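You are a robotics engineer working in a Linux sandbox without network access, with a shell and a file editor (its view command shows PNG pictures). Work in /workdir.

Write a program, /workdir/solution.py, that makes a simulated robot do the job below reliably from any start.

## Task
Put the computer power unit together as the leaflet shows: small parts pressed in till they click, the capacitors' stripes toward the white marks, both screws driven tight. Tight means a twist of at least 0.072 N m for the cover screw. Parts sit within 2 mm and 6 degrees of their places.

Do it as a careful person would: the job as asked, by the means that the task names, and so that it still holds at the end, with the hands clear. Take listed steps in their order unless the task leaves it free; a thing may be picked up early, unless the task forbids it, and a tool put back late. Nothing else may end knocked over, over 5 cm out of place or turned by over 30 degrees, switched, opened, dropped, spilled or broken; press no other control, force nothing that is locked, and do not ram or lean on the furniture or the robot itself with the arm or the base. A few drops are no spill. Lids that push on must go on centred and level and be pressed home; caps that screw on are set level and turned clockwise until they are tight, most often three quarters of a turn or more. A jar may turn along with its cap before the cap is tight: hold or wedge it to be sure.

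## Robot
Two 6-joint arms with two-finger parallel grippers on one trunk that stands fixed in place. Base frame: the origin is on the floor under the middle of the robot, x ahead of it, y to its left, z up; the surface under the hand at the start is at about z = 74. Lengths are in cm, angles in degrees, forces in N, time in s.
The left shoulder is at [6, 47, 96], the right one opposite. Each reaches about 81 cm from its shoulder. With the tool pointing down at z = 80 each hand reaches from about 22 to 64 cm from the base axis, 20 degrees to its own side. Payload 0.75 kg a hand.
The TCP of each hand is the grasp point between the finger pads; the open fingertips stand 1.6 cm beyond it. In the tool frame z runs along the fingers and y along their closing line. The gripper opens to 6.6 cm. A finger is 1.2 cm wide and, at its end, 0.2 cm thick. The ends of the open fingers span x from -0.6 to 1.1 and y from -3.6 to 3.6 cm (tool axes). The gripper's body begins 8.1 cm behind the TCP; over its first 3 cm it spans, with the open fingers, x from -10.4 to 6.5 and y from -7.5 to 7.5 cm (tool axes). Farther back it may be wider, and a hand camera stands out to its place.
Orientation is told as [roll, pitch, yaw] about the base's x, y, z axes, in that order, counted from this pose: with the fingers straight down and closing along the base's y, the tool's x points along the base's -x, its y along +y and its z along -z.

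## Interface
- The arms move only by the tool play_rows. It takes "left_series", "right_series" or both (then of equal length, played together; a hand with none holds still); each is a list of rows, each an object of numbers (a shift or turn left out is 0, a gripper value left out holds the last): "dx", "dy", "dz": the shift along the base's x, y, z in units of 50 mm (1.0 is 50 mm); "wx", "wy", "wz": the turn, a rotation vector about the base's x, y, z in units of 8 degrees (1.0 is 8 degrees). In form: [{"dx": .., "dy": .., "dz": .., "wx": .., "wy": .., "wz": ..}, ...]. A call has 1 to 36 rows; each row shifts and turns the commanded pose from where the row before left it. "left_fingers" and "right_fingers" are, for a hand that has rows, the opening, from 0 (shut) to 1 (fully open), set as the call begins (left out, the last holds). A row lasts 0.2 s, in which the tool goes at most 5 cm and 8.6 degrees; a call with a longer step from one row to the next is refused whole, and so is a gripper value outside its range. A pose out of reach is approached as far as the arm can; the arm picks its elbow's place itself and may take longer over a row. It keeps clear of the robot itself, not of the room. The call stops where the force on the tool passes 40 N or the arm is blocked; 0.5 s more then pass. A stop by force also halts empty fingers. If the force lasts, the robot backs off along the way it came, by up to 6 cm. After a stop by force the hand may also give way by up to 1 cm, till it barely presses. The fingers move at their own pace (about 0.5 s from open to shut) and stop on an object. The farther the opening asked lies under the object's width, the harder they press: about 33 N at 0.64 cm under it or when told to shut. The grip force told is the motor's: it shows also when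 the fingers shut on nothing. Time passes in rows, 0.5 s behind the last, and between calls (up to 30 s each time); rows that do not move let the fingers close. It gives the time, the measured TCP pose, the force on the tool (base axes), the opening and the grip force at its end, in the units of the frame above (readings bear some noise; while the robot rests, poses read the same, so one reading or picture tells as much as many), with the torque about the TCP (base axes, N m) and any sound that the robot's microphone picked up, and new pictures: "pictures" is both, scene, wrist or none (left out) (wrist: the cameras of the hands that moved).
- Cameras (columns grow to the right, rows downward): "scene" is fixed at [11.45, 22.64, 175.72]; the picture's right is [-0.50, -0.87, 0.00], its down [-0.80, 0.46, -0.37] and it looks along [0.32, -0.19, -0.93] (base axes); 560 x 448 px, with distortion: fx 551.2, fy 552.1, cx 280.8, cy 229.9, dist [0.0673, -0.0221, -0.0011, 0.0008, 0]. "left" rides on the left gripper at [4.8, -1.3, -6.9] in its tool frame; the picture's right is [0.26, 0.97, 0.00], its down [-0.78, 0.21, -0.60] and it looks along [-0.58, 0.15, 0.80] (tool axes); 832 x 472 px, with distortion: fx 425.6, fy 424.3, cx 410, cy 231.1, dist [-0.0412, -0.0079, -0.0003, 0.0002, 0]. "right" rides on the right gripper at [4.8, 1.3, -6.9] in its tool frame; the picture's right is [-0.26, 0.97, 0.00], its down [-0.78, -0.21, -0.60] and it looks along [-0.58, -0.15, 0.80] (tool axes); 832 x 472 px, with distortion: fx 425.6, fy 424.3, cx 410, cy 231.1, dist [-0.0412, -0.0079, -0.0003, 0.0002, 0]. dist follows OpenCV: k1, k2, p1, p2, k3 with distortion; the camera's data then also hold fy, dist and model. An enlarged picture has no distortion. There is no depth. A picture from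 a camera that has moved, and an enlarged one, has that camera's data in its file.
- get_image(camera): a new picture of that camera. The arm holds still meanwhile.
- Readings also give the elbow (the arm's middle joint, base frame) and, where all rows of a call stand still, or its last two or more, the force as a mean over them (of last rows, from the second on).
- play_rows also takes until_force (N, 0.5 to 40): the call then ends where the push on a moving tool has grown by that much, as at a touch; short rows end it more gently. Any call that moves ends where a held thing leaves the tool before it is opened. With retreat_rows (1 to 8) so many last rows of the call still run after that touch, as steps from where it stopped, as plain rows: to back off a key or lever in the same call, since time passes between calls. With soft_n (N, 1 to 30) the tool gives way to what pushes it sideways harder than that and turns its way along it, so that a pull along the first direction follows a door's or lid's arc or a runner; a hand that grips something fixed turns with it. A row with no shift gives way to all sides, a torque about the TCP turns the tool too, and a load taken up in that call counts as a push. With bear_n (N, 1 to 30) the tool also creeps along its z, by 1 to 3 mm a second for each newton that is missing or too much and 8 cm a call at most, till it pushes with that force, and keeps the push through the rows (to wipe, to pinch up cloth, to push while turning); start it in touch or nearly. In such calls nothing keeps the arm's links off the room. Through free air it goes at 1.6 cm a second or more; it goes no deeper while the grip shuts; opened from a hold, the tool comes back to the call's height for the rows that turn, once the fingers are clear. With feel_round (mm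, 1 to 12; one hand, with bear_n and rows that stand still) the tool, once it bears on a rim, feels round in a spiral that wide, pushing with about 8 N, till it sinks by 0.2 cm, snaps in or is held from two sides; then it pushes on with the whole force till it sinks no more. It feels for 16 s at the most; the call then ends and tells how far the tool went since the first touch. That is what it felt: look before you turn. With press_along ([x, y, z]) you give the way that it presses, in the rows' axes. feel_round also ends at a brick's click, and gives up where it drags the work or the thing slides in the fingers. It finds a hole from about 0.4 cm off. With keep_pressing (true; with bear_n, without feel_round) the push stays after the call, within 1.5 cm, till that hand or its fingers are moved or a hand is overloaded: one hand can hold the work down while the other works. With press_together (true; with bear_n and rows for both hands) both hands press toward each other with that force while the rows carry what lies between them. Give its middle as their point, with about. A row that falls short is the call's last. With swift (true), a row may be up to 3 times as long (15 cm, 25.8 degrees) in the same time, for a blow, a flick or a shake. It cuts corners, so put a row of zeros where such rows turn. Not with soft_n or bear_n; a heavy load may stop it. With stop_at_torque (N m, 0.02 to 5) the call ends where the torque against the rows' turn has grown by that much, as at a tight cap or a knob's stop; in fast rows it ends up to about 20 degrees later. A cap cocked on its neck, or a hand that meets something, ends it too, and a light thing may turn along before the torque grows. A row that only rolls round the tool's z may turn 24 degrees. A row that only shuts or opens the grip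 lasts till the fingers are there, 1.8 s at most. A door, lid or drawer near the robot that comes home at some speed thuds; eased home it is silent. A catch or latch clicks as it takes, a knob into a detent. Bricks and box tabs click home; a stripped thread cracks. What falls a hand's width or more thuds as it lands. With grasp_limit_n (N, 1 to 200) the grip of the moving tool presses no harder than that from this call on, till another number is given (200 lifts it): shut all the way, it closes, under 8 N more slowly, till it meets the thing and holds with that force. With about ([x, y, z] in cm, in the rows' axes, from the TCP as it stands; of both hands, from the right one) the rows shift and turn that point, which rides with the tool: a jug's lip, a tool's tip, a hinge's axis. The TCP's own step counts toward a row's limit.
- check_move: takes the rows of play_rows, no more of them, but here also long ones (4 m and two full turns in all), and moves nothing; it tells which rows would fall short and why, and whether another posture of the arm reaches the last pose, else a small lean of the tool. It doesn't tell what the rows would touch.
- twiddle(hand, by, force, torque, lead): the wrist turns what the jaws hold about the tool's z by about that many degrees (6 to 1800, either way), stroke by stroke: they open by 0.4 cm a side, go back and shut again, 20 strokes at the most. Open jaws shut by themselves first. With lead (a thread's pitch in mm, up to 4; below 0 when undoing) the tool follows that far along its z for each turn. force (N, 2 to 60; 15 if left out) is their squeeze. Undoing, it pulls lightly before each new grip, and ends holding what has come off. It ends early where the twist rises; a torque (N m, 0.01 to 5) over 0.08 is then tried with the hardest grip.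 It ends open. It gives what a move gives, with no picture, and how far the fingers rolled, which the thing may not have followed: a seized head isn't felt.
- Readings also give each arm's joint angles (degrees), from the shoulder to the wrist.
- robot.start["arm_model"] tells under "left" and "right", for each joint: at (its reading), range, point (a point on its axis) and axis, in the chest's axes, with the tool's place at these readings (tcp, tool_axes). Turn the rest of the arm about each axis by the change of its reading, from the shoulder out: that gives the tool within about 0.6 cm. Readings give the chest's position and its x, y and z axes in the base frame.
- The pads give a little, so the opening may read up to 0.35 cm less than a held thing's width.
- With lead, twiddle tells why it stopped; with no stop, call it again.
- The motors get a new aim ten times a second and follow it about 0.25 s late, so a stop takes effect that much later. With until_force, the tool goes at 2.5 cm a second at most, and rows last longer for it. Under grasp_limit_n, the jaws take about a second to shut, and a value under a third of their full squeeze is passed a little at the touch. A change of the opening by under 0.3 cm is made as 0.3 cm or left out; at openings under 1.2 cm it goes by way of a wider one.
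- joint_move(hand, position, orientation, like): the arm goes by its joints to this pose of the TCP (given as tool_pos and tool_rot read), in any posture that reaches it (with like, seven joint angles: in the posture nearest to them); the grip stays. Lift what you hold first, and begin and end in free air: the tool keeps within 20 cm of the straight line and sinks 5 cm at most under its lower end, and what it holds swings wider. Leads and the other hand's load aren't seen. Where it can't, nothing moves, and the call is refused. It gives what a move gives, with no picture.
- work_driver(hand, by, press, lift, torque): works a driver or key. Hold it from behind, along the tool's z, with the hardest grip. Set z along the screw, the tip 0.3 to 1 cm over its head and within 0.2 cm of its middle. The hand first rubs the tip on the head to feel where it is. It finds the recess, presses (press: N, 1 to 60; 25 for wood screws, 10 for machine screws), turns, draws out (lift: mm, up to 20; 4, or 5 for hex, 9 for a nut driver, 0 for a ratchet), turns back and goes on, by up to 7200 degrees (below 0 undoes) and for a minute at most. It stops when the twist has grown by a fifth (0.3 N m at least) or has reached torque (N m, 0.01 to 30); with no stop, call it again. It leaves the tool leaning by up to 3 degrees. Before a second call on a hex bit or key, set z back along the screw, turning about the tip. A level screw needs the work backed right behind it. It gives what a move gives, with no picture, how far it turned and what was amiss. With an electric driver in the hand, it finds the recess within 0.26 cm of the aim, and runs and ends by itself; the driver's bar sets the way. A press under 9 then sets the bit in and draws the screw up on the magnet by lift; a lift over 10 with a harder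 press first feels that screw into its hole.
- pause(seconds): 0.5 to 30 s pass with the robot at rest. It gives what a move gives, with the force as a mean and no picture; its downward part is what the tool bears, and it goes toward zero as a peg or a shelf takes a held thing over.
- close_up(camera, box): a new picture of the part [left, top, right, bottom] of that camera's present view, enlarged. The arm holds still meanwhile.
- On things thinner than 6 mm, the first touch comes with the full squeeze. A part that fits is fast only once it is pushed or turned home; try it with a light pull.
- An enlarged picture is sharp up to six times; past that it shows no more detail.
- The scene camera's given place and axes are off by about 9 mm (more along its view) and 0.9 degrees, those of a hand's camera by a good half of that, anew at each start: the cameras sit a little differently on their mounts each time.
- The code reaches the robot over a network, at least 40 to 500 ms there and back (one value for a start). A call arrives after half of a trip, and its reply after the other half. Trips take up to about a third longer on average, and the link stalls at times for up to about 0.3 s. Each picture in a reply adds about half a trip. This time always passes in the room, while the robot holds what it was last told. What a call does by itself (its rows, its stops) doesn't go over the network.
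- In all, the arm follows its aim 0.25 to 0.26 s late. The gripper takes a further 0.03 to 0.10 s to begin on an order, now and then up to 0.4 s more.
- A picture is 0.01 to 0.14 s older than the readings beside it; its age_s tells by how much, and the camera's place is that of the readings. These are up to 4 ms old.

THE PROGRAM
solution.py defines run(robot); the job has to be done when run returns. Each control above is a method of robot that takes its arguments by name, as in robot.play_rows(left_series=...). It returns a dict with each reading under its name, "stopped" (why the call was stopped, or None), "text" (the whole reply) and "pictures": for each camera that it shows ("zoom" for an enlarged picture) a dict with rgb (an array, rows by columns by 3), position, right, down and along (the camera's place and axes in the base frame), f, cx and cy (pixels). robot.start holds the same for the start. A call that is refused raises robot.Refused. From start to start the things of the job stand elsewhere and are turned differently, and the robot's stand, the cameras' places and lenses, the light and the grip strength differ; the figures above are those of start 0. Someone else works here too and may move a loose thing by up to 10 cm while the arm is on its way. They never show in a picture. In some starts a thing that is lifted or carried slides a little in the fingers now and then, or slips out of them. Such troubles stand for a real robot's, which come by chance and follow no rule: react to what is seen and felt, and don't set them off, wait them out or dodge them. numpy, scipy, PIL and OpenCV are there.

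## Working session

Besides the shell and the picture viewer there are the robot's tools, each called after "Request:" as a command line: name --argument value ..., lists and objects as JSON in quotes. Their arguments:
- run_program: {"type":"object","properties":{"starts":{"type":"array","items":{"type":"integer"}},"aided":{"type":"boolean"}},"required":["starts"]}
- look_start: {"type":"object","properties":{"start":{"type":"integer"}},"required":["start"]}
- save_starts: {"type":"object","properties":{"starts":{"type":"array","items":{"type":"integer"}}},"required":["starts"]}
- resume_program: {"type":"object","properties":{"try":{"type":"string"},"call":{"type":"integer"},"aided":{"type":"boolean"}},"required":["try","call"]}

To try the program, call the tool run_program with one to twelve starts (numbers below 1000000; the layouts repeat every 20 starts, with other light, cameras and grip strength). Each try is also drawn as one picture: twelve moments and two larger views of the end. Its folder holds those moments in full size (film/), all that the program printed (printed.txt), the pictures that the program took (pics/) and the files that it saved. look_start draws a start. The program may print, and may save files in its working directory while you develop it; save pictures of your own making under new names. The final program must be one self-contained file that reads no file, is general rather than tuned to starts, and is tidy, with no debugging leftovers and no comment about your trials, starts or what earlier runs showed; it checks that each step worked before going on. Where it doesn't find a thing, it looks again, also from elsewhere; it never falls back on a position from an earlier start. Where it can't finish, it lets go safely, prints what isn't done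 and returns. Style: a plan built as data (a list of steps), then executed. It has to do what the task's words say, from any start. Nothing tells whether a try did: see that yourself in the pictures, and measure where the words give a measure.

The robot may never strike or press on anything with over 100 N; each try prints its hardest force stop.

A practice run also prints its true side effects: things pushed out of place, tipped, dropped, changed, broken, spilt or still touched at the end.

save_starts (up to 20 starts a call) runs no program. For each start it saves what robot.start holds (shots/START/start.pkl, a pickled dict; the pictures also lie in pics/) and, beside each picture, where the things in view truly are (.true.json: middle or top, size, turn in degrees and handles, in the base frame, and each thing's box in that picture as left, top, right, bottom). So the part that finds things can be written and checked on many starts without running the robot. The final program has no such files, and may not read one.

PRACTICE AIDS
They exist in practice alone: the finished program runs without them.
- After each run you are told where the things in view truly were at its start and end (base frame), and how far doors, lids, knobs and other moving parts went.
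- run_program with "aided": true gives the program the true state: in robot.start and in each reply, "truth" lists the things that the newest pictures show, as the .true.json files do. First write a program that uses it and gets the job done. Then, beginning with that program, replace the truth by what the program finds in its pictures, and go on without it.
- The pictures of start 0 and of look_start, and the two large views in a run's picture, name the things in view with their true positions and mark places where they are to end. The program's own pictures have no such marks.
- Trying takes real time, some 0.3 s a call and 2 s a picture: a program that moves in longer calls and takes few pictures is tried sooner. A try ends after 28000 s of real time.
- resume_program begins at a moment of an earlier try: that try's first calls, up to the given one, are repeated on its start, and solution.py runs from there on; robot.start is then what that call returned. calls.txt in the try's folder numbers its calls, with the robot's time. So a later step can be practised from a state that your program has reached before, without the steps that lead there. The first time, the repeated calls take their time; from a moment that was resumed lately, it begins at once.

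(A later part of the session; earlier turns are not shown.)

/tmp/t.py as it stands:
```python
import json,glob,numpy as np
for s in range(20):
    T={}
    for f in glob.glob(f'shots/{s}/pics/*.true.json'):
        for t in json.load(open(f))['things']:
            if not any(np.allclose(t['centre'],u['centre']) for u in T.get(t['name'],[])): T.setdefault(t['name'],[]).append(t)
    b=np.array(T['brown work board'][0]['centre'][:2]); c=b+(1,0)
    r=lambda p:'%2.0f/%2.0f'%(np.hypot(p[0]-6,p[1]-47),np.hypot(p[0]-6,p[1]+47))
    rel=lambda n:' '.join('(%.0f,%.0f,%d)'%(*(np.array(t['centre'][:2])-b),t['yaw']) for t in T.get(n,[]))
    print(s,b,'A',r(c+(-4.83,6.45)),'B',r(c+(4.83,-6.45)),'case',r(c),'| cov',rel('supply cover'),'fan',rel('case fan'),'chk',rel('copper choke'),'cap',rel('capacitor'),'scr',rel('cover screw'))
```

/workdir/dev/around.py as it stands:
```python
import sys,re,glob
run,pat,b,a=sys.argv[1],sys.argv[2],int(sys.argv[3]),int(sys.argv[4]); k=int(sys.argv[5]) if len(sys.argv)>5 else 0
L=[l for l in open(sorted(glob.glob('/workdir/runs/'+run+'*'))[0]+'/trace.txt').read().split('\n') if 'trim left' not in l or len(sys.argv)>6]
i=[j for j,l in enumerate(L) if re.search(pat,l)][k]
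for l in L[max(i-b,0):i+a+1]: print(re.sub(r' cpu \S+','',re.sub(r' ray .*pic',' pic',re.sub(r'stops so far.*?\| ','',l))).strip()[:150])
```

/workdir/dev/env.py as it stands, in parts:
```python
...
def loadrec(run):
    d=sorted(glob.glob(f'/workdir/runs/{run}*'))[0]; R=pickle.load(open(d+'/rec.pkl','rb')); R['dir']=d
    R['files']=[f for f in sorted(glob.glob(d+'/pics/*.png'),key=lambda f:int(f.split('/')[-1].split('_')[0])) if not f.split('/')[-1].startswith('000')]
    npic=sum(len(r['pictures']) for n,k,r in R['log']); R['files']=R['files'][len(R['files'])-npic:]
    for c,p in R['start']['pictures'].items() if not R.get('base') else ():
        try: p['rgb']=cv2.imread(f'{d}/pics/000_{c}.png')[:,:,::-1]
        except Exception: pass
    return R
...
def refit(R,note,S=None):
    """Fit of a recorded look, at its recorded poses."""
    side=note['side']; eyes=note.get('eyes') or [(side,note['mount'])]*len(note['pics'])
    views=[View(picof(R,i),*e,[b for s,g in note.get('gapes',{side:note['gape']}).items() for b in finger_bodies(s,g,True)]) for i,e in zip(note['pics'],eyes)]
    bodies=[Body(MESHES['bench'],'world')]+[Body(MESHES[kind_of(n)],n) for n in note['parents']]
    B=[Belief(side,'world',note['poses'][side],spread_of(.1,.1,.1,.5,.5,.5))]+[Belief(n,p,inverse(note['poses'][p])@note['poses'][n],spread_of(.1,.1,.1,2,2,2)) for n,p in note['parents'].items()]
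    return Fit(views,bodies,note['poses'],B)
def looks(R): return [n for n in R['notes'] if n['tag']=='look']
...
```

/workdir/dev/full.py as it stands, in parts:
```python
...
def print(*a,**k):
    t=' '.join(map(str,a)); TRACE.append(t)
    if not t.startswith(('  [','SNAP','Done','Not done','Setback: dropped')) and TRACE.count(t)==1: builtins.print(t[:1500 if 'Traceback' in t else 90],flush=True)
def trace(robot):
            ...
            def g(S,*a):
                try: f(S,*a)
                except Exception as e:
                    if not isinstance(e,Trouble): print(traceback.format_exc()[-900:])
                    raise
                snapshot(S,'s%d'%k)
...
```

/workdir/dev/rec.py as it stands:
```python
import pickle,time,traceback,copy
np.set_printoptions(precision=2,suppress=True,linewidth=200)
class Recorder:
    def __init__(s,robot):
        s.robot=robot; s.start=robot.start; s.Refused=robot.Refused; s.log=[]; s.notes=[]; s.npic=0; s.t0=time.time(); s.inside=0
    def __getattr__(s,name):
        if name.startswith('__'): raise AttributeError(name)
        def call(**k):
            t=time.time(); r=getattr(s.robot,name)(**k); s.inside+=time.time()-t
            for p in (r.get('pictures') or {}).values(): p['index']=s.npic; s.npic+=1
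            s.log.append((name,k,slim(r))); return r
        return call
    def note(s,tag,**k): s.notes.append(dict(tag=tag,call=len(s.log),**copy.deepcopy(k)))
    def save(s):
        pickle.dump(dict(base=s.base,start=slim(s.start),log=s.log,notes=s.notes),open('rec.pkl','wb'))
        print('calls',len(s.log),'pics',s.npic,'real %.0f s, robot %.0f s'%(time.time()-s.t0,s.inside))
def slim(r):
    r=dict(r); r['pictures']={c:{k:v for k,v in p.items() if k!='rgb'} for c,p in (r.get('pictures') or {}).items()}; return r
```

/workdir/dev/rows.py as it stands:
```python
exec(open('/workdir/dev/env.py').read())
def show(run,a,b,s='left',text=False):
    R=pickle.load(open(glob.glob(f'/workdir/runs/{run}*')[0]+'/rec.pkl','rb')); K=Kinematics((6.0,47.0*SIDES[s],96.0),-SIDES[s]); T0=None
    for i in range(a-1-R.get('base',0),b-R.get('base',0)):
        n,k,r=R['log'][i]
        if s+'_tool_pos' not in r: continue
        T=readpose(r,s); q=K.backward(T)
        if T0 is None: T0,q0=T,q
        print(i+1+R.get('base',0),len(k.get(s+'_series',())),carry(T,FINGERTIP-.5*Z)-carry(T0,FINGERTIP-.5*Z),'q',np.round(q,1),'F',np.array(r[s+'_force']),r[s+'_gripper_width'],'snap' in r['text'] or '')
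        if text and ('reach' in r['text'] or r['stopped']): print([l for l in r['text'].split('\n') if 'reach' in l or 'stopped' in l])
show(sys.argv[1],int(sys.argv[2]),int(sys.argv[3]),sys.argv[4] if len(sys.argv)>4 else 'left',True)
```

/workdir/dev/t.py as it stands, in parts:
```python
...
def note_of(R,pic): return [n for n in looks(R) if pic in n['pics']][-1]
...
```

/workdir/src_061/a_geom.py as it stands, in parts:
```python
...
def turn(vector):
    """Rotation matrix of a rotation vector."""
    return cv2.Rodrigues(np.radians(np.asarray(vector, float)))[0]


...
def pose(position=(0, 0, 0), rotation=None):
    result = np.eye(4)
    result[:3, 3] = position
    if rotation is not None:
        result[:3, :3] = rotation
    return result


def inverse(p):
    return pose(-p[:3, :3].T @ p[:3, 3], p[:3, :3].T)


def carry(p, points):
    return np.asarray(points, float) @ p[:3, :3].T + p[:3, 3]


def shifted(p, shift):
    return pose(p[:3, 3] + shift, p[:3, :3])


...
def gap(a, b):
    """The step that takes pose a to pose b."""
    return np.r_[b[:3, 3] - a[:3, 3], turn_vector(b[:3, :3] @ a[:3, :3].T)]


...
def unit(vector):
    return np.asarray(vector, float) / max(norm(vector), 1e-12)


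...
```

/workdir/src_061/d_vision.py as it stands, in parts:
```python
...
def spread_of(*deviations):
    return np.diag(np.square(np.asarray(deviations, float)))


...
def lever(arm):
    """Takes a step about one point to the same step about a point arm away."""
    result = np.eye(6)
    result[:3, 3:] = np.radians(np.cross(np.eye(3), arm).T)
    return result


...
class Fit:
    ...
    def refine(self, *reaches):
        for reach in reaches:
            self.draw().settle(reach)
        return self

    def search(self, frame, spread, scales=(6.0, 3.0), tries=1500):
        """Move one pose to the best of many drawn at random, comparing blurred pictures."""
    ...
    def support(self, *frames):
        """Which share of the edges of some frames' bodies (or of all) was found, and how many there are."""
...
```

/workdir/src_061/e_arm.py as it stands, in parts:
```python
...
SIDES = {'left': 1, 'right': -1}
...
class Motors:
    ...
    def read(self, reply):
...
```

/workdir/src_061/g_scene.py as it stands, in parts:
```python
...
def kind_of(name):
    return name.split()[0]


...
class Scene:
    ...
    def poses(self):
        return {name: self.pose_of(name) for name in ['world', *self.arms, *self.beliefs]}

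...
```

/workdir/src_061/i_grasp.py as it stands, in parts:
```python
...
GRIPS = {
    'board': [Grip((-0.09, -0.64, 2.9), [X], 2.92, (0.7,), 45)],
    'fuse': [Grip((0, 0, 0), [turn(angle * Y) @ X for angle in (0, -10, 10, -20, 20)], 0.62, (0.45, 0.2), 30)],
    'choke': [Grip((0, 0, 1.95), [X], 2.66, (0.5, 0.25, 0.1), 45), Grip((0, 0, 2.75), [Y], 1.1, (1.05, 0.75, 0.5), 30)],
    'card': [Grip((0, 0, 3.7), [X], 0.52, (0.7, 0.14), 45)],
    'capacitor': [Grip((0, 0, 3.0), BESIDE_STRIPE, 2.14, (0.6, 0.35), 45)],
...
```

```bash
cd /workdir && export OMP_NUM_THREADS=1 OPENBLAS_NUM_THREADS=1; cat > /tmp/f3.py <<'E'
exec(open('/workdir/dev/t.py').read())
def scan(run,p0,p,name='fan'):
    R=loadrec(run); n0=note_of(R,p0); n=note_of(R,p); s=n['side']
    H0=inverse(n0['poses'][s])@n0['poses'][name]; pinch=carry(H0,np.array([0,0,7.5]))
    out=[]; down=-n['poses'][s][2,:3]*(1,0,1)
    for a,dz in itertools.product((-8,0,8),(0,0.3,0.6,1.0)):
        H=pose(pinch+dz*down,turn(a*Y))@pose(-pinch)@H0
        f=refit(R,n); f.poses[name]=f.poses[s]@H
        to=lever(H[:3,3]-pinch); sp=to@spread_of(.2,.03,.2,.7,4,.7)@to.T
        f.beliefs=[b._replace(mean=H,spread=sp) if b.frame==name else b for b in f.beliefs]
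        f.refine(10,6,4); H1=inverse(f.poses[s])@f.poses[name]
        top=pose((0,0,7.5)); g=gap(H0@top,H1@top)
        out.append((round(f.support(name)[0],2),a,dz,'world shift',n['poses'][s][:3,:3]@g[:3],g[3:]))
    H1=inverse(n['poses'][s])@n['poses'][name]; g=gap(H0@top,H1@top)
    print(run,p,'as run',n['poses'][s][:3,:3]@g[:3],g[3:]); [print('   ',*o) for o in sorted(out,key=lambda o:-o[0])[:2]]
scan('061_start115',166,168); scan('061_start115',166,170); scan('061_start115',166,177); scan('061_start123',187,189); scan('061_start123',176,178)
E
python3 /tmp/f3.py; python3 dev/rows.py 061_start123 650 657 right
```

```text
061_start115 168 as run [-0.01 -0.02 -0.18] [ 0.28  7.73 -0.26]
    0.64 -8 0.3 world shift [ 0.03 -0.01 -0.64] [ 0.38 -0.47 -0.25]
    0.64 -8 0.6 world shift [ 0.03 -0.02 -0.64] [ 0.35 -0.48 -0.28]
061_start115 170 as run [-0.05 -0.02 -0.19] [ 0.25  7.71 -0.23]
    0.63 0 0.6 world shift [-0.07 -0.02 -0.63] [ 0.21 -0.38 -0.25]
    0.62 -8 0.3 world shift [-0.06 -0.02 -0.62] [ 0.26 -0.96 -0.17]
061_start115 177 as run [-0.03 -0.01 -0.09] [ 0.08 -0.78  0.55]
    0.48 -8 0 world shift [ 0.1  -0.01  0.04] [-0.09 -6.2   0.23]
    0.48 0 0 world shift [ 0.08 -0.02  0.03] [-0.14 -5.49  0.18]
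061_start123 189 as run [ 0.05 -0.   -0.24] [-0.42  7.13  0.3 ]
    0.9 -8 0.3 world shift [-0.02  0.   -0.65] [ 0.01 -0.26  0.57]
    0.9 -8 0.6 world shift [-0.03 -0.   -0.66] [ 0.02 -0.46  0.52]
061_start123 178 as run [-0.02 -0.01 -0.02] [ 0.23  0.31 -0.37]
    0.81 -8 1.0 world shift [-0.02  0.02 -0.63] [ 0.32 -0.38 -0.17]
    0.81 0 0.6 world shift [-0.01 -0.01 -0.6 ] [ 0.28  0.4  -0.3 ]
651 6 [0. 0. 0.] q [ 60.7  44.2  50.3   0.2  86.6 -36.9] F [ 0.9  3.3 -6.4] 2.41 
652 20 [ 8.55 -5.6   3.74] q [48.8 45.6 40.7  2.1 95.5 51.4] F [-12.9 -14.2  -3.7] 2.41 
655 9 [ 8.67 -5.61  2.14] q [50.7 40.5 53.  -3.  83.8 54. ] F [-3.8 -4.5 -2.6] 0.0 
['stopped in row 9 (right hand): the held thing left the tool; the commanded pose is now the measured one']
656 4 [ 8.49 -5.64  2.13] q [50.6 40.5 53.1 -2.6 84.1 53.5] F [-4.5 -4.  -1.9] 0.0 
657 3 [ 8.49 -5.64  2.14] q [50.6 40.5 53.  -2.6 84.1 53.5] F [-4.2 -4.4 -1.7] 0.0 
```

```bash
cd /workdir && export OMP_NUM_THREADS=1 OPENBLAS_NUM_THREADS=1; cat > dev/slid.py <<'E'
"""slid.py KINDS RUNGLOB... : tests slide hypotheses on the recorded looks at held parts."""
exec(open('/workdir/dev/t.py').read())
import re
PINCH={k:np.array(GRIPS[k][0].point,float) for k in GRIPS}; PINCH['driver']=np.array([0,0,16.3])
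for g in sys.argv[2:]:
  for d in sorted(glob.glob('/workdir/runs/'+g)):
    R=loadrec(d.split('/')[-1]); sup={}
    for l in open(d+'/trace.txt'):
        m=re.search(r'look .* (\S+)/(\d+) \(.* ray .* pic (\d+)',l)
        if m: sup[int(m.group(3))]=float(m.group(1))
    seen=0; skip=None
    for n in looks(R):
        held=[k for k,p in n['parents'].items() if p in SIDES]
        if not held: skip=None; continue
        name=held[0]; s=n['parents'][name]; p=n['pics'][-1]
        if not re.search(sys.argv[1],name) or p not in sup or sup[p]>=0.76 or skip: continue
        H0=inverse(n['before'][s])@n['before'][name]; pinch=carry(H0,PINCH[kind_of(name)]); down=-unit(n['poses'][s][2,:3]*(1,0,1)); out=[]; seen+=1
        for dz in (0.35,0.7):
            H=shifted(H0,dz*down); f=refit(R,n); f.poses[name]=f.poses[s]@H
            to=lever(H[:3,3]-pinch); sl=np.r_[0.15*down,0,0,0]; sp=to@(spread_of(.04,.03,.04,.7,2.5,.7)+np.outer(sl,sl))@to.T
            f.beliefs=[b._replace(mean=H,spread=sp) if b.frame==name else b for b in f.beliefs]
            f.refine(8,4); H1=inverse(f.poses[s])@f.poses[name]; top=pose(PINCH[kind_of(name)]); gg=gap(H0@top,H1@top)
            out.append((f.support(name)[0],gg[:3]@down,gg[4]))
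        best=max(out); H1=inverse(n['poses'][s])@n['poses'][name]; gg=gap(H0@top,H1@top)
        if best[0]>sup[p]+0.02 and abs(best[1]-gg[:3]@down)>0.12 or gg[:3]@down>0.25:
            print(d.split('/')[-1],p,name,'w'*(len(n['pics'])>1),'as run %.2f slide %.2f turn %.0f'%(sup[p],gg[:3]@down,gg[4]),' best %.2f slide %.2f turn %.0f'%best,flush=True)
            if best[0]>sup[p]+0.08: skip=True
    print('  ',d.split('/')[-1],seen,flush=True)
E
(timeout 560 python3 dev/slid.py 'fan|cover|board' '061*' '053*' > /tmp/s1.txt 2>&1 &  timeout 560 python3 dev/slid.py 'fan|cover|board' '056*' '054*' > /tmp/s2.txt 2>&1; wait); grep -v '^  ' /tmp/s1.txt /tmp/s2.txt -h; grep -c '^  ' /tmp/s1.txt /tmp/s2.txt
```

```text
061_start115 168 fan w as run 0.55 slide 0.18 turn 8  best 0.66 slide 0.64 turn -0
061_start120 191 cover  as run 0.33 slide -0.04 turn 1  best 0.78 slide 0.55 turn -0
061_start123 40 board w as run 0.71 slide 0.27 turn 4  best 0.71 slide 0.29 turn 4
061_start123 178 fan w as run 0.57 slide 0.02 turn 0  best 0.81 slide 0.61 turn 0
061_start123 189 fan w as run 0.52 slide 0.24 turn 7  best 0.90 slide 0.64 turn 0
053_start83 39 board  as run 0.66 slide 0.29 turn -4  best 0.54 slide 0.43 turn -3
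053_start83 187 fan w as run 0.55 slide 0.19 turn 7  best 0.90 slide 0.67 turn -1
053_start83 203 cover w as run 0.35 slide 0.12 turn 4  best 0.78 slide 0.53 turn 1
053_start85 193 fan  as run 0.58 slide 0.14 turn 7  best 0.87 slide 0.58 turn 0
056_start109 42 board  as run 0.74 slide 0.26 turn -4  best 0.75 slide 0.33 turn -4
056_start109 201 fan w as run 0.72 slide 0.17 turn -2  best 0.85 slide 0.41 turn -0
056_start114 239 cover w as run 0.73 slide 0.40 turn 1  best 0.79 slide 0.46 turn 1
054_start100 171 fan w as run 0.60 slide 0.17 turn -0  best 0.78 slide 0.50 turn 3
054_start98 225 fan w as run 0.71 slide 0.30 turn -3  best 0.88 slide 0.85 turn 1
054_start98 238 cover w as run 0.59 slide 0.23 turn 1  best 0.82 slide 0.47 turn 0
/tmp/s1.txt:24
/tmp/s2.txt:24
```

```bash
cd /workdir && export OMP_NUM_THREADS=1 OPENBLAS_NUM_THREADS=1; (timeout 1500 python3 dev/slid.py 'fuse|choke|card|capacitor|screw' '061*' '056*' '054*' '053*' > /tmp/s3.txt 2>&1 &) ; python3 - <<'E'
import glob,re
for d in sorted(glob.glob('/workdir/runs/04[69]_start*')+glob.glob('/workdir/runs/05[346]_start*')+glob.glob('/workdir/runs/061*')):
    try: L=open(d+'/trace.txt').read().split('\n')
    except: continue
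    for i,l in enumerate(L):
        if 'left the tool' in l:
            plan=[j for j in range(i) if re.search('PLAN|FETCH|Done|turned \d',L[j])][-1]
            if 'turned' in L[plan]: continue
            picked=[j for j in range(plan,i) if 'picked' in L[j]]
            since=L[picked[-1]+1:i] if picked else []
            nxt=[x for x in L[i:] if x.startswith(('Setback','Done'))][0]
            print(d.split('/')[-1],L[plan].split('] ')[-1][:34],'| lift' if not picked else '| travels %d looks %d touch %d'%(sum('travel' in x for x in since),sum(' look ' in x for x in since),sum('touch' in x for x in since)),re.search(r'row \d+',l).group(0),'|',nxt[:48],'| done',sum(x.startswith('Done') for x in L))
print()
for d in sorted(glob.glob('/workdir/runs/05[346]_start*')+glob.glob('/workdir/runs/061*')):
    L=open(d+'/trace.txt').read().split('\n')
    for i,l in enumerate(L):
        if 'PLAN fan' in l and 'final True' in l:
            x=[re.search(r'fan \S+ \(\S+ \S+ (\S+)\|',m).group(1) for m in L[i:i+60] if ' look ' in m and ' fan ' in m and 'ray' not in m and '(-2.' in m and ' -6' in m or 0]
            print(x[:1],end='')
E
```

```text
046_start64 PLAN cover right lean 30>30 w4.2 f | travels 0 looks 0 touch 0 row 6 | Setback: the right hand was stopped on its way. | done 18
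046_start65 PLAN board left lean 22>23 w2.9 fi | lift row 11 | Setback: the board does not come up. | done 18
049_start71 PLAN card left lean 0>0 w0.5 final | lift row 8 | Setback: the card does not come up. | done 5
049_start74 PLAN capacitor 2 left lean 45>46 w | lift row 11 | Setback: the capacitor 2 does not come up. | done 18
053_start80 FETCH screw 2 right (-4.20 -9.86 1 | lift row 6 | Setback: the screw 2 does not come up. | done 18
053_start82 PLAN cover right lean 8>7 w4.2 fin | travels 1 looks 2 touch 0 row 13 | Setback: the cover has slipped. | done 10
053_start85 PLAN fan right lean 8>8 w2.5 final | lift row 11 | Setback: the fan does not come up. | done 8
053_start85 PLAN fan right lean 15>15 w2.5 fin | travels 1 looks 8 touch 6 row 1 | Setback: the right hand was stopped short of its | done 8
053_start87 Done: run the second screw down. | travels 1 looks 1 touch 0 row 22 | Setback: the right hand was stopped on its way. | done 15
056_start105 PLAN board left lean 22>23 w2.9 fi | travels 0 looks 0 touch 0 row 4 | Setback: the left hand was stopped on its way. | done 16
056_start117 PLAN screw 2 left lean 1>0 w0.9 fi | lift row 7 | Setback: the screw 2 does not come up. | done 12
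056_start117 PLAN screw 2 left lean 3>1 w0.9 fi | lift row 8 | Setback: the screw 2 does not come up. | done 12
056_start117 PLAN screw 2 left lean 22>22 w0.9  | lift row 6 | Setback: the screw 2 does not come up. | done 12
056_start117 PLAN screw 2 left lean 15>30 w0.9  | lift row 10 | Setback: the screw 2 does not come up. | done 12
061_start122 PLAN board left lean 0>0 w2.9 fina | lift row 11 | Setback: the board does not come up. | done 16
061_start123 PLAN fan right lean 0>0 w2.5 final | travels 1 looks 1 touch 0 row 9 | Setback: the fan has slipped. | done 8
061_start124 FETCH capacitor 1 left (12.88 -1.5 | travels 0 looks 0 touch 0 row 5 | Setback: the left hand was stopped on its way. | done 16

[][][]['0.21'][][]['0.24']['0.42'][]['0.20'][][]['0.20'][]['0.17']['0.15']['0.22']['0.21']['0.19'][][]['0.17']['0.18']['0.25']['0.25']['0.28']['0.55']['0.21']['0.30'][]['0.44']['0.23']['0.11'][]['0.27']['1.42']['0.17']['0.18']['0.18'][][]['0.24']['0.24'][]['0.11']['0.06']['0.23']['0.17']['0.27']<stdin>:7: SyntaxWarning: invalid escape sequence '\d'
```

```bash
cd /workdir && python3 dev/around.py 053_start82 'cover has slipped' 12 2 0 | cut -c1-150; python3 dev/around.py 054_start97 'stopped short' 22 2 0 | cut -c1-150;  python3 dev/around.py 061_start122 'board does not come' 4 32 0 | cut -c1-150
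```

```text
[844 t1432] travel right (2.59 -19.70 28.69|125 -104 26) q [ 46  26  61 -18 108 -53]
[845 t1432] look rw reg 0.82/685 pic 225
[847 t1432] PLAN cover right lean 8>7 w4.2 final True to (0.94 0.04 0.77|0 -0 -180)
[848 t1436] travel right (5.04 -19.10 13.61|124 -123 9) q [ 40  29  82  -4  74 -44]
[850 t1436] look rwz reg 0.83/755 cover 0.84/610 (4.05 -19.60 0.03|-0 -0 -0) pic 227
[853 t1441] look rz reg 0.85/199 cover 0.79/327 (4.03 -19.60 0.01|0 -0 -0) pic 228
[860 t1453] look rz reg 0.81/158 cover 0.79/276 (3.70 -19.80 2.29|-1 1 -0) pic 229
[860 t1453] picked cover opening 4.14
[862 t1464] travel right (0.94 -0.28 20.59|-122 -122 -10) q [ 52  42  46   8  85 147]
[864 t1464] look rwz reg 0.82/156 cover 0.79/557 (-0.05 0.71 10.42|1 -6 180) pic 231
[869 t1472] look rz reg 0.82/108 cover 0.81/278 (-0.04 -0.08 8.89|1 1 180) pic 232
[880 t1492] PLAY right False: stopped in row 13 (right hand): the held thing left the tool; the commanded pose is now the measured one
Setback: the cover has slipped.
[883 t1498] FORGET cover
[885 t1501] travel right (-2.16 -0.26 36.45|-111 -124 -39) q [ 56  23  51   7  78 143]
[56 t86] look rw reg 0.83/603 pic 30
[59 t91] travel right (11.76 -29.85 19.20|-125 -105 -26) q [ 11  37  60  22  74 106]
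[60 t91] look rw reg 0.89/175 pic 31
[62 t95] travel right (-5.50 -19.52 19.25|-54 -147 -11) q [28 26 79 23 84 64]
[63 t95] look rw reg 0.85/325 pic 32
[64 t95] spotted screw 2 (-1.32 -29.03 0.23|68 -50 -59)
SNAP s0 call 65
Done: look the bench over.
SNAP s1 call 65
Done: have the screws within reach.
[67 t108] travel left (4.66 19.45 22.54|58 -149 31) q [20 33 61 30 82 58]
[68 t108] look lw reg 0.82/452 pic 34
[71 t110] PLAN board left lean 15>15 w2.9 final True to (1.00 0.63 1.09|-0 -0 -0)
[72 t114] travel left (6.00 16.95 8.73|119 -119 16) q [ 26  43  69  18  60 108]
[74 t114] look lwz reg 0.79/738 board 0.73/1649 (4.98 17.14 1.39|0 0 -0) pic 36
[76 t117] look lz reg 0.76/358 board 0.75/772 (4.98 17.15 1.41|0 0 0) pic 37
[83 t129] look lz reg 0.79/337 board 0.72/770 (4.79 17.22 3.60|1 1 -1) pic 38
[83 t129] picked board opening 2.97 True slide [ 0.02 -0.07  0.04  0.6  -0.1   0.46]
[85 t135] travel left (1.36 -0.15 15.12|120 -119 16) q [ 44  64  15  12  89 134]
[87 t135] look lwz reg 0.70/596 board 0.74/1448 (-0.06 0.51 11.23|0 0 0) pic 40
[94 t148] look lz reg 0.82/283 board 0.74/753 (-0.01 0.07 9.53|0 -0 0) pic 41
[101 t162] PLAY left False: left hand out of reach, approached as far as the arm can: row 2 (row 2: joint 2 at its end (1 is at the shoulder); short b
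Setback: the left hand was stopped short of its goal.
[106 t174] travel left (-11.36 1.73 5.93|-15 -165 -0) q [52 54 51 13 83 38]
[108 t174] look lwz reg 0.79/563 board 0.16/1449 (-12.07 1.83 2.26|-0 -2 -102) pic 43
[108 t229] travel left (5.95 16.39 8.83|127 -128 1) q [ 40  33  84  -3  62 130]
[110 t229] look lwz reg 0.75/897 board 0.75/1743 (5.00 17.12 1.40|0 -0 -0) pic 45
[114 t238] look lz reg 0.74/445 board 0.72/902 (5.00 17.10 1.41|0 -0 -0) pic 46
[118 t248] PLAY left False: stopped in row 11 (left hand): the held thing left the tool; the commanded pose is now the measured one
Setback: the board does not come up.
[119 t250] FORGET board
[121 t255] travel left (7.03 17.33 26.82|124 -105 26) q [ 31  15  82  16  70 127]
[123 t255] look lwz reg 0.66/1487 pic 48
[125 t262] travel left (-2.49 17.25 25.40|-31 173 -24) q [43  3 99  5 65 61]
[127 t262] look lwz reg 0.65/1287 pic 50
[127 t262] fallen board True (5.53 17.58 1.52|0 0 -1) up [ 0.   -0.01  1.  ]
[129 t276] travel left (2.44 18.52 23.89|85 -139 35) q [30  8 99 24 62 83]
[130 t276] look lw reg 0.84/434 pic 51
[133 t279] PLAN board left lean 7>8 w2.9 final True to (1.06 0.71 1.08|-0 0 1)
[134 t287] travel left (5.81 16.84 9.09|124 124 -9) q [ 37  31  89   4  57 -56]
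[136 t287] look lwz reg 0.79/918 board 0.73/1401 (4.67 17.49 1.43|-0 -0 -1) pic 53
[140 t296] look lz reg 0.83/329 board 0.74/793 (4.67 17.47 1.40|-0 -0 -1) pic 54
[147 t310] look lz reg 0.83/325 board 0.71/855 (4.13 17.86 3.45|0 1 -2) pic 55
[147 t310] picked board opening 2.98 True slide [ 0.    0.11 -0.12  1.18  0.54 -0.28]
[149 t316] travel left (1.04 -0.25 15.07|125 124 -7) q [ 55  47  48   1  82 -35]
[151 t316] look lwz reg 0.89/124 board 0.71/1692 (0.15 0.46 11.42|0 -0 -0) pic 57
[157 t327] look lz reg 0.90/114 board 0.71/852 (-0.03 0.29 9.52|1 -0 1) pic 58
[165 t342] look lz reg 0.88/104 board 0.71/836 (-0.13 0.39 7.17|1 -0 -0) pic 59
[178 t365] look lz reg 0.87/123 board 0.71/820 (0.10 1.38 5.81|1 -0 0) pic 60
[189 t385] look lz reg 0.78/138 board 0.74/860 (0.12 0.96 3.45|-1 -0 0) pic 61
[197 t399] look lz reg 0.86/195 board 0.75/867 (-0.02 0.77 2.20|-0 1 0) pic 62
[205 t414] touch left [ 0.05  0.01 -0.27 -0.27 -0.25  0.83] F [-2.2  3.7  0.8]
[206 t414] look lz reg 0.84/318 board 0.73/801 (0.01 0.59 0.98|-1 0 -0) pic 63
[210 t421] pressed None clicked 0
[214 t426] look lwz reg 0.77/2250 board 0.75/1397 (0.00 0.57 1.04|-1 0 -1) pic 65
[214 t426] sits_right True (0.00 0.57 1.04|-1 0 -1)
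SNAP s2 call 214
Done: set the supply board on its pegs.
[216 t433] travel left (-8.18 16.80 20.10|-115 -102 -12) q [ 56  25  80  -9 102 -40]
[217 t433] look lw reg 0.82/774 pic 66
[218 t433] look lz reg 0.88/617 fuse 0.87/91 (-12.53 16.89 0.93|-0 0 0) pic 67
[221 t437] PLAN fuse left lean 10>10 w0.6 final True to (-4.30 2.08 2.26|0 -0 -0)
```

```bash
cd /workdir && ls && wc -l src/*.py && cat /tmp/s3.txt | tail -60
```

```text
build.py
dev
lv.py
mont.py
pics
runs
shots
solution.py
src
src_039
src_043
src_044
src_045
src_046
src_049
src_053
src_054
src_055
src_061
src_ctx6
start0
tab.py
v
   131 src/a_geom.py
   109 src/b_mesh.py
   176 src/c_models.py
   366 src/d_vision.py
   190 src/e_arm.py
   160 src/f_terrain.py
   203 src/g_scene.py
   307 src/h_search.py
   186 src/i_grasp.py
   317 src/j_moving.py
   458 src/k_handling.py
   285 src/l_screws.py
    70 src/m_plan.py
  2958 total
   061_start115 20
   061_start118 7
   061_start119 17
   061_start120 14
```

```bash
cd /workdir && cat src/g_scene.py
```

```text
# ---------------------------------------------------------------- what is where

MESHES = {name: Mesh(solids) for name, solids in dict(
    bench=bench_solids(), case=case_solids(), board=board_solids(), fuse=fuse_solids(), choke=choke_solids(),
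    card=card_solids(), capacitor=capacitor_solids(), fan=fan_solids(), cover=cover_solids(), screw=screw_solids(),
    driver=driver_solids(), finger=finger_solids(), finger2=mirrored(finger_solids()), knuckle=knuckle_solids(),
    knuckle2=mirrored(knuckle_solids())).items()}
LEAFLET = Mesh([solid for k in range(27) for solid in box((0.5 * k, 23), (-34, 34), (TABLE_LEVEL, k - 1), 'white')])
TRUNK = Mesh(box((-5, 17.2), (-62, 62), (70, 83.5), 'black'))
UNSEEN = Mesh(box((-15, 15), (-38, 42), (0, 9.3), 'black'))
ELBOW_ROOM = Mesh(post(0, 0, 8.0, (-8, 8), 'black'))
BENCH_HEIGHT = 75.2
TALL_PARTS = {'board', 'fan', 'cover'}

# Where the kit's holders keep their parts, and how closely.
HELD_READY = {
    'case': (pose((1, 0, 0)), (0.06, 0.06, 0.01, 0.05, 0.05, 0.5)),
    'board': (pose((6, 17.1, 1.36)), (0.1, 0.1, 0.03, 0.3, 0.3, 1)),
    'fuse': (pose((-11.5, 17, 1.1)), (0.03, 0.05, 0.03, 1, 0.1, 1)),
    'card': (pose((-11.5, 26.5, 0.3)), (0.08, 0.05, 0.03, 1, 3, 2)),
    'driver': (pose((*DRIVER_STAND, 0)), (0.3, 0.3, 0.1, 3, 3, 0.1)),
}
LEAST_DOUBT = spread_of(0.01, 0.01, 0.01, 0.1, 0.1, 0.1)


def kind_of(name):
    return name.split()[0]


def finger_bodies(frame, opening, blind):
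    return [Body(MESHES[name + suffix], frame, pose(sign * opening / 2 * Y), blind or name == 'knuckle')
            for name in ('finger', 'knuckle') for suffix, sign in (('', 1), ('2', -1))]


def locate_bench(views):
    """The pose of the work board in the base frame: the oblong that covers the most brown."""
    xs, ys = np.arange(-10, 110, 0.5), np.arange(-70, 80, 0.5)
    ground = np.stack(np.broadcast_arrays(xs[:, None], ys, BENCH_HEIGHT), -1)
    votes = np.zeros(ground.shape[:2], np.float32)
    for view in views:
        lit, hues = view.tones[..., 0] > 3.45, view.tones[..., 1:]
        hues = hues - np.median(hues[lit & (hues[..., 0] < np.median(hues[lit][:, 0]))], 0)
        brown = np.square((hues - (0.42, 0.04)) / (0.13, 0.05)).sum(-1) < 2.4
        pixels = view.project({'base': np.eye(4)}, ground)
        votes += look_up(np.float32(brown - 0.5 * (lit & (hues[..., 0] < 0.2))), pixels) * view.holds(pixels)
    around = corners(*[np.arange(-45, 45.1, 0.5)] * 2, [0]).reshape(181, 181, 3)
    best = []
    for yaw in range(-12, 13, 2):
        outside = (np.abs(around @ turn(yaw * Z)[:, :2]) - (15, 38)).max(-1)
        shape = np.float32(2.0 * (outside < 0) - (outside < 4))
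        _, score, _, (column, row) = cv2.minMaxLoc(cv2.filter2D(votes, -1, shape, borderType=cv2.BORDER_CONSTANT))
        best.append((score, xs[row], ys[column], yaw))
    _, x, y, yaw = max(best)
    return pose((x, y, BENCH_HEIGHT), turn(yaw * Z))


class Scene:
    """Beliefs about the parts, kept true by the pictures of the hand cameras."""

    def __init__(self, robot):
        self.robot = robot
        self.arms = {side: Arm(robot, side) for side in SIDES}
        self.beliefs = {name: Belief(name, 'world', place, spread_of(*doubt)) for name, (place, doubt) in HELD_READY.items()}
        self.taken_from = {name: place for name, (place, _) in HELD_READY.items()}
        self.last_seen, self.dropped, self.hold, self.helpers = {}, set(), None, []

    def other(self, arm):
        return next(other for other in self.arms.values() if other is not arm)

    def pose_of(self, name):
        if name in self.beliefs:
            return self.pose_of(self.beliefs[name].parent) @ self.beliefs[name].mean
        return self.arms[name].tool() if name in self.arms else np.eye(4)

    def poses(self):
        return {name: self.pose_of(name) for name in ['world', *self.arms, *self.beliefs]}

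    def bodies(self, without=()):
        return [Body(MESHES['bench'], 'world')] + [
            Body(MESHES[kind_of(name)], name) for name in self.beliefs if name not in without]

    def put(self, name, parent, place, doubt):
        """Believe that a part lies at this place in the world and from now on rides on parent."""
        self.beliefs[name] = Belief(name, parent, inverse(self.pose_of(parent)) @ place, spread_of(*doubt))

    def forget(self, name):
        self.last_seen[name] = self.pose_of(name)
        del self.beliefs[name]

    def lose_track(self, name):
        """Forget a part that may have gone astray, so that it is searched for."""
        if not is_big(kind_of(name)) or self.beliefs[name].parent == 'world' and name != 'driver':
            self.forget(name)

    def loosen(self, name, spread):
        """Allow that a part has shifted since it was last seen."""
        self.beliefs[name] = self.beliefs[name]._replace(spread=self.beliefs[name].spread + spread)

    def terrain(self, arm, without=(), added=()):
        held = [name for name, belief in self.beliefs.items() if belief.parent in self.arms]
        things = [(body.mesh, self.pose_of(body.frame)) for body in self.bodies([*held, *without])]
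        leaflet_foot = max(16.5, *[carry(place, mesh.points)[:, 0].max() + 0.8 for mesh, place in things])
        things += [(LEAFLET, pose(leaflet_foot * X)), (TRUNK, arm.ends()[0])]
        things += [(UNSEEN, np.eye(4))] * bool(TALL_PARTS - set(self.beliefs))
        return Terrain([*things, *added])

    def view(self, arm, around=None):
        """A new picture from a hand's camera, enlarged to take in some points if they are given."""
        if around is None:
            picture = self.robot.get_image(camera=arm.side)['pictures'][arm.side]
        else:
            picture = self.robot.close_up(camera=arm.side, box=self.zoom_box(arm, around))['pictures']['zoom']
        arm.crept(arm.locate, camera_pose(picture) @ inverse(arm.told_mount))
        fingers = [body for hand in self.arms.values() for body in finger_bodies(hand.side, hand.gape(), True)]
        return View(picture, arm.side, arm.mount, fingers)

    def zoom_box(self, arm, points):
        wide = self.robot.start['pictures'][arm.side]
        size = np.array(wide['rgb'].shape[1::-1])
        local = carry(inverse(arm.tool() @ arm.mount), points)
        pixels = wide['f'] * local[:, :2] / np.maximum(local[:, 2:], 2.0) + (wide['cx'], wide['cy'])
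        low, high = np.clip(pixels.min(0), 0, size), np.clip(pixels.max(0), 0, size)
        half = size / 2 * np.clip(((high - low) / size).max(), 0.25, 1.0)
        middle = np.clip((low + high) / 2, half, size - half)
        return [int(value) for value in (*(middle - half), *(middle + half))]

    def fit(self, arm, views):
        return Fit(views, self.bodies(), self.poses(), [*(hand.belief() for hand in (arm, *self.helpers)), *self.beliefs.values()])

    def adopt(self, arm, fit):
        for hand in (arm, *self.helpers):
            hand.learn(fit.belief(hand.side))
        for name, old in self.beliefs.items():
            new = fit.belief(name, old.parent)
            self.beliefs[name] = new._replace(spread=new.spread + LEAST_DOUBT * (np.diag(new.spread) < 0.98 * np.diag(old.spread)))

    def look(self, arm, around=None, wide=True, focus=None, enough=0.55):
        """Bring the beliefs in line with new pictures: a wide one, and one enlarged around some points.

        The part in focus is searched for more widely unless a large enough share of its edges is found.
        The camera of a hand that has been called to help takes an enlarged picture too.
        """
        views = [self.view(arm)] if wide else []
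        if around is not None:
            views += [self.view(hand, around) for hand in (*self.helpers, arm)]
        fit, doubt = self.fit(arm, views), arm.belief().spread
        if np.trace(doubt[:3, :3]) > 0.3**2:
            fit.search(arm.side, doubt, (8, 4))
        fit.refine(10, 6, 4)
        if not self.registered(fit):
            fit = self.fit(arm, views).search(arm.side, 9 * doubt, (8, 4)).refine(10, 6, 4)
        if focus and fit.support(focus)[0] < enough:
            axes = both(fit.poses[self.beliefs[focus].parent])
            slack = 16 * axes @ self.beliefs[focus].spread @ axes.T
            again = Fit(views, fit.bodies, fit.poses, fit.beliefs).search(focus, slack, (12, 6)).refine(8, 5, 4)
            fit = again if again.support(focus)[0] > max(fit.support(focus)[0] + 0.1, 0.4) else fit
        if self.registered(fit):
            self.adopt(arm, fit)
        return fit

    @staticmethod
    def registered(fit):
        share, count = fit.support('world', *fit.riders('case'))
        return share > 0.5 or count < 40

    def outline_of(self, name, margin=0.0, place=None):
        """The corners of a box around a part."""
        points = MESHES[kind_of(name)].points
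        return carry(self.pose_of(name) if place is None else place, corners(*zip(points.min(0) - margin, points.max(0) + margin)))

    def calibrate_camera(self, arm):
        """Find where a camera sits on its hand from how the fingers show; returns a view with open fingers."""
        views = []
        for opening in (1.2, 2.6, 4.4, FULL_OPENING):
            arm.set_opening(opening)
            picture = self.robot.get_image(camera=arm.side)['pictures'][arm.side]
            views.append(View(picture, 'camera', np.eye(4), finger_bodies('hand', arm.opening, False)))
        belief = Belief('camera', 'hand', arm.mount, spread_of(0.5, 0.5, 0.5, 0.5, 0.5, 0.5))
        fit = Fit(views, [], {'hand': np.eye(4), 'camera': arm.mount}, [belief])
        fit.search('camera', belief.spread, (12, 6)).refine(20, 10, 6, 4)
        if fit.support()[0] < 0.6:
            raise Trouble(f'the {arm.side} camera does not show its fingers clearly')
        arm.mount = fit.poses['camera']
        return picture

    def register(self, arm, picture):
        """Find the work board in an arm's first picture, and with it the arm's place in the world."""
        own = View(picture, 'base', arm.reading @ arm.mount)
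        fixed = self.robot.get_image(camera='scene')['pictures']['scene']
        fixed = View(fixed, 'base', camera_pose(fixed))
        stands = [other.ends()[0] for other in self.arms.values() if other.errors.any()]
        stands += [inverse(locate_bench(views)) for views in ([own], [own, fixed], [fixed])]
        view, tries = View(picture, arm.side, arm.mount, finger_bodies(arm.side, arm.opening, True)), []
        for arm.stand in stands:
            fit = self.fit(arm, [view]).search(arm.side, arm.belief().spread, (16, 8, 4)).refine(12, 8, 5, 4)
            tries.append((fit.support()[0] * (fit.support()[1] > 150), arm.stand, fit))
            if tries[-1][0] > 0.7:
                break
        support, arm.stand, fit = max(tries, key=lambda entry: entry[0])
        if support < 0.58:
            raise Trouble(f'the {arm.side} camera does not show the work board')
        self.adopt(arm, fit)
        return fit
```

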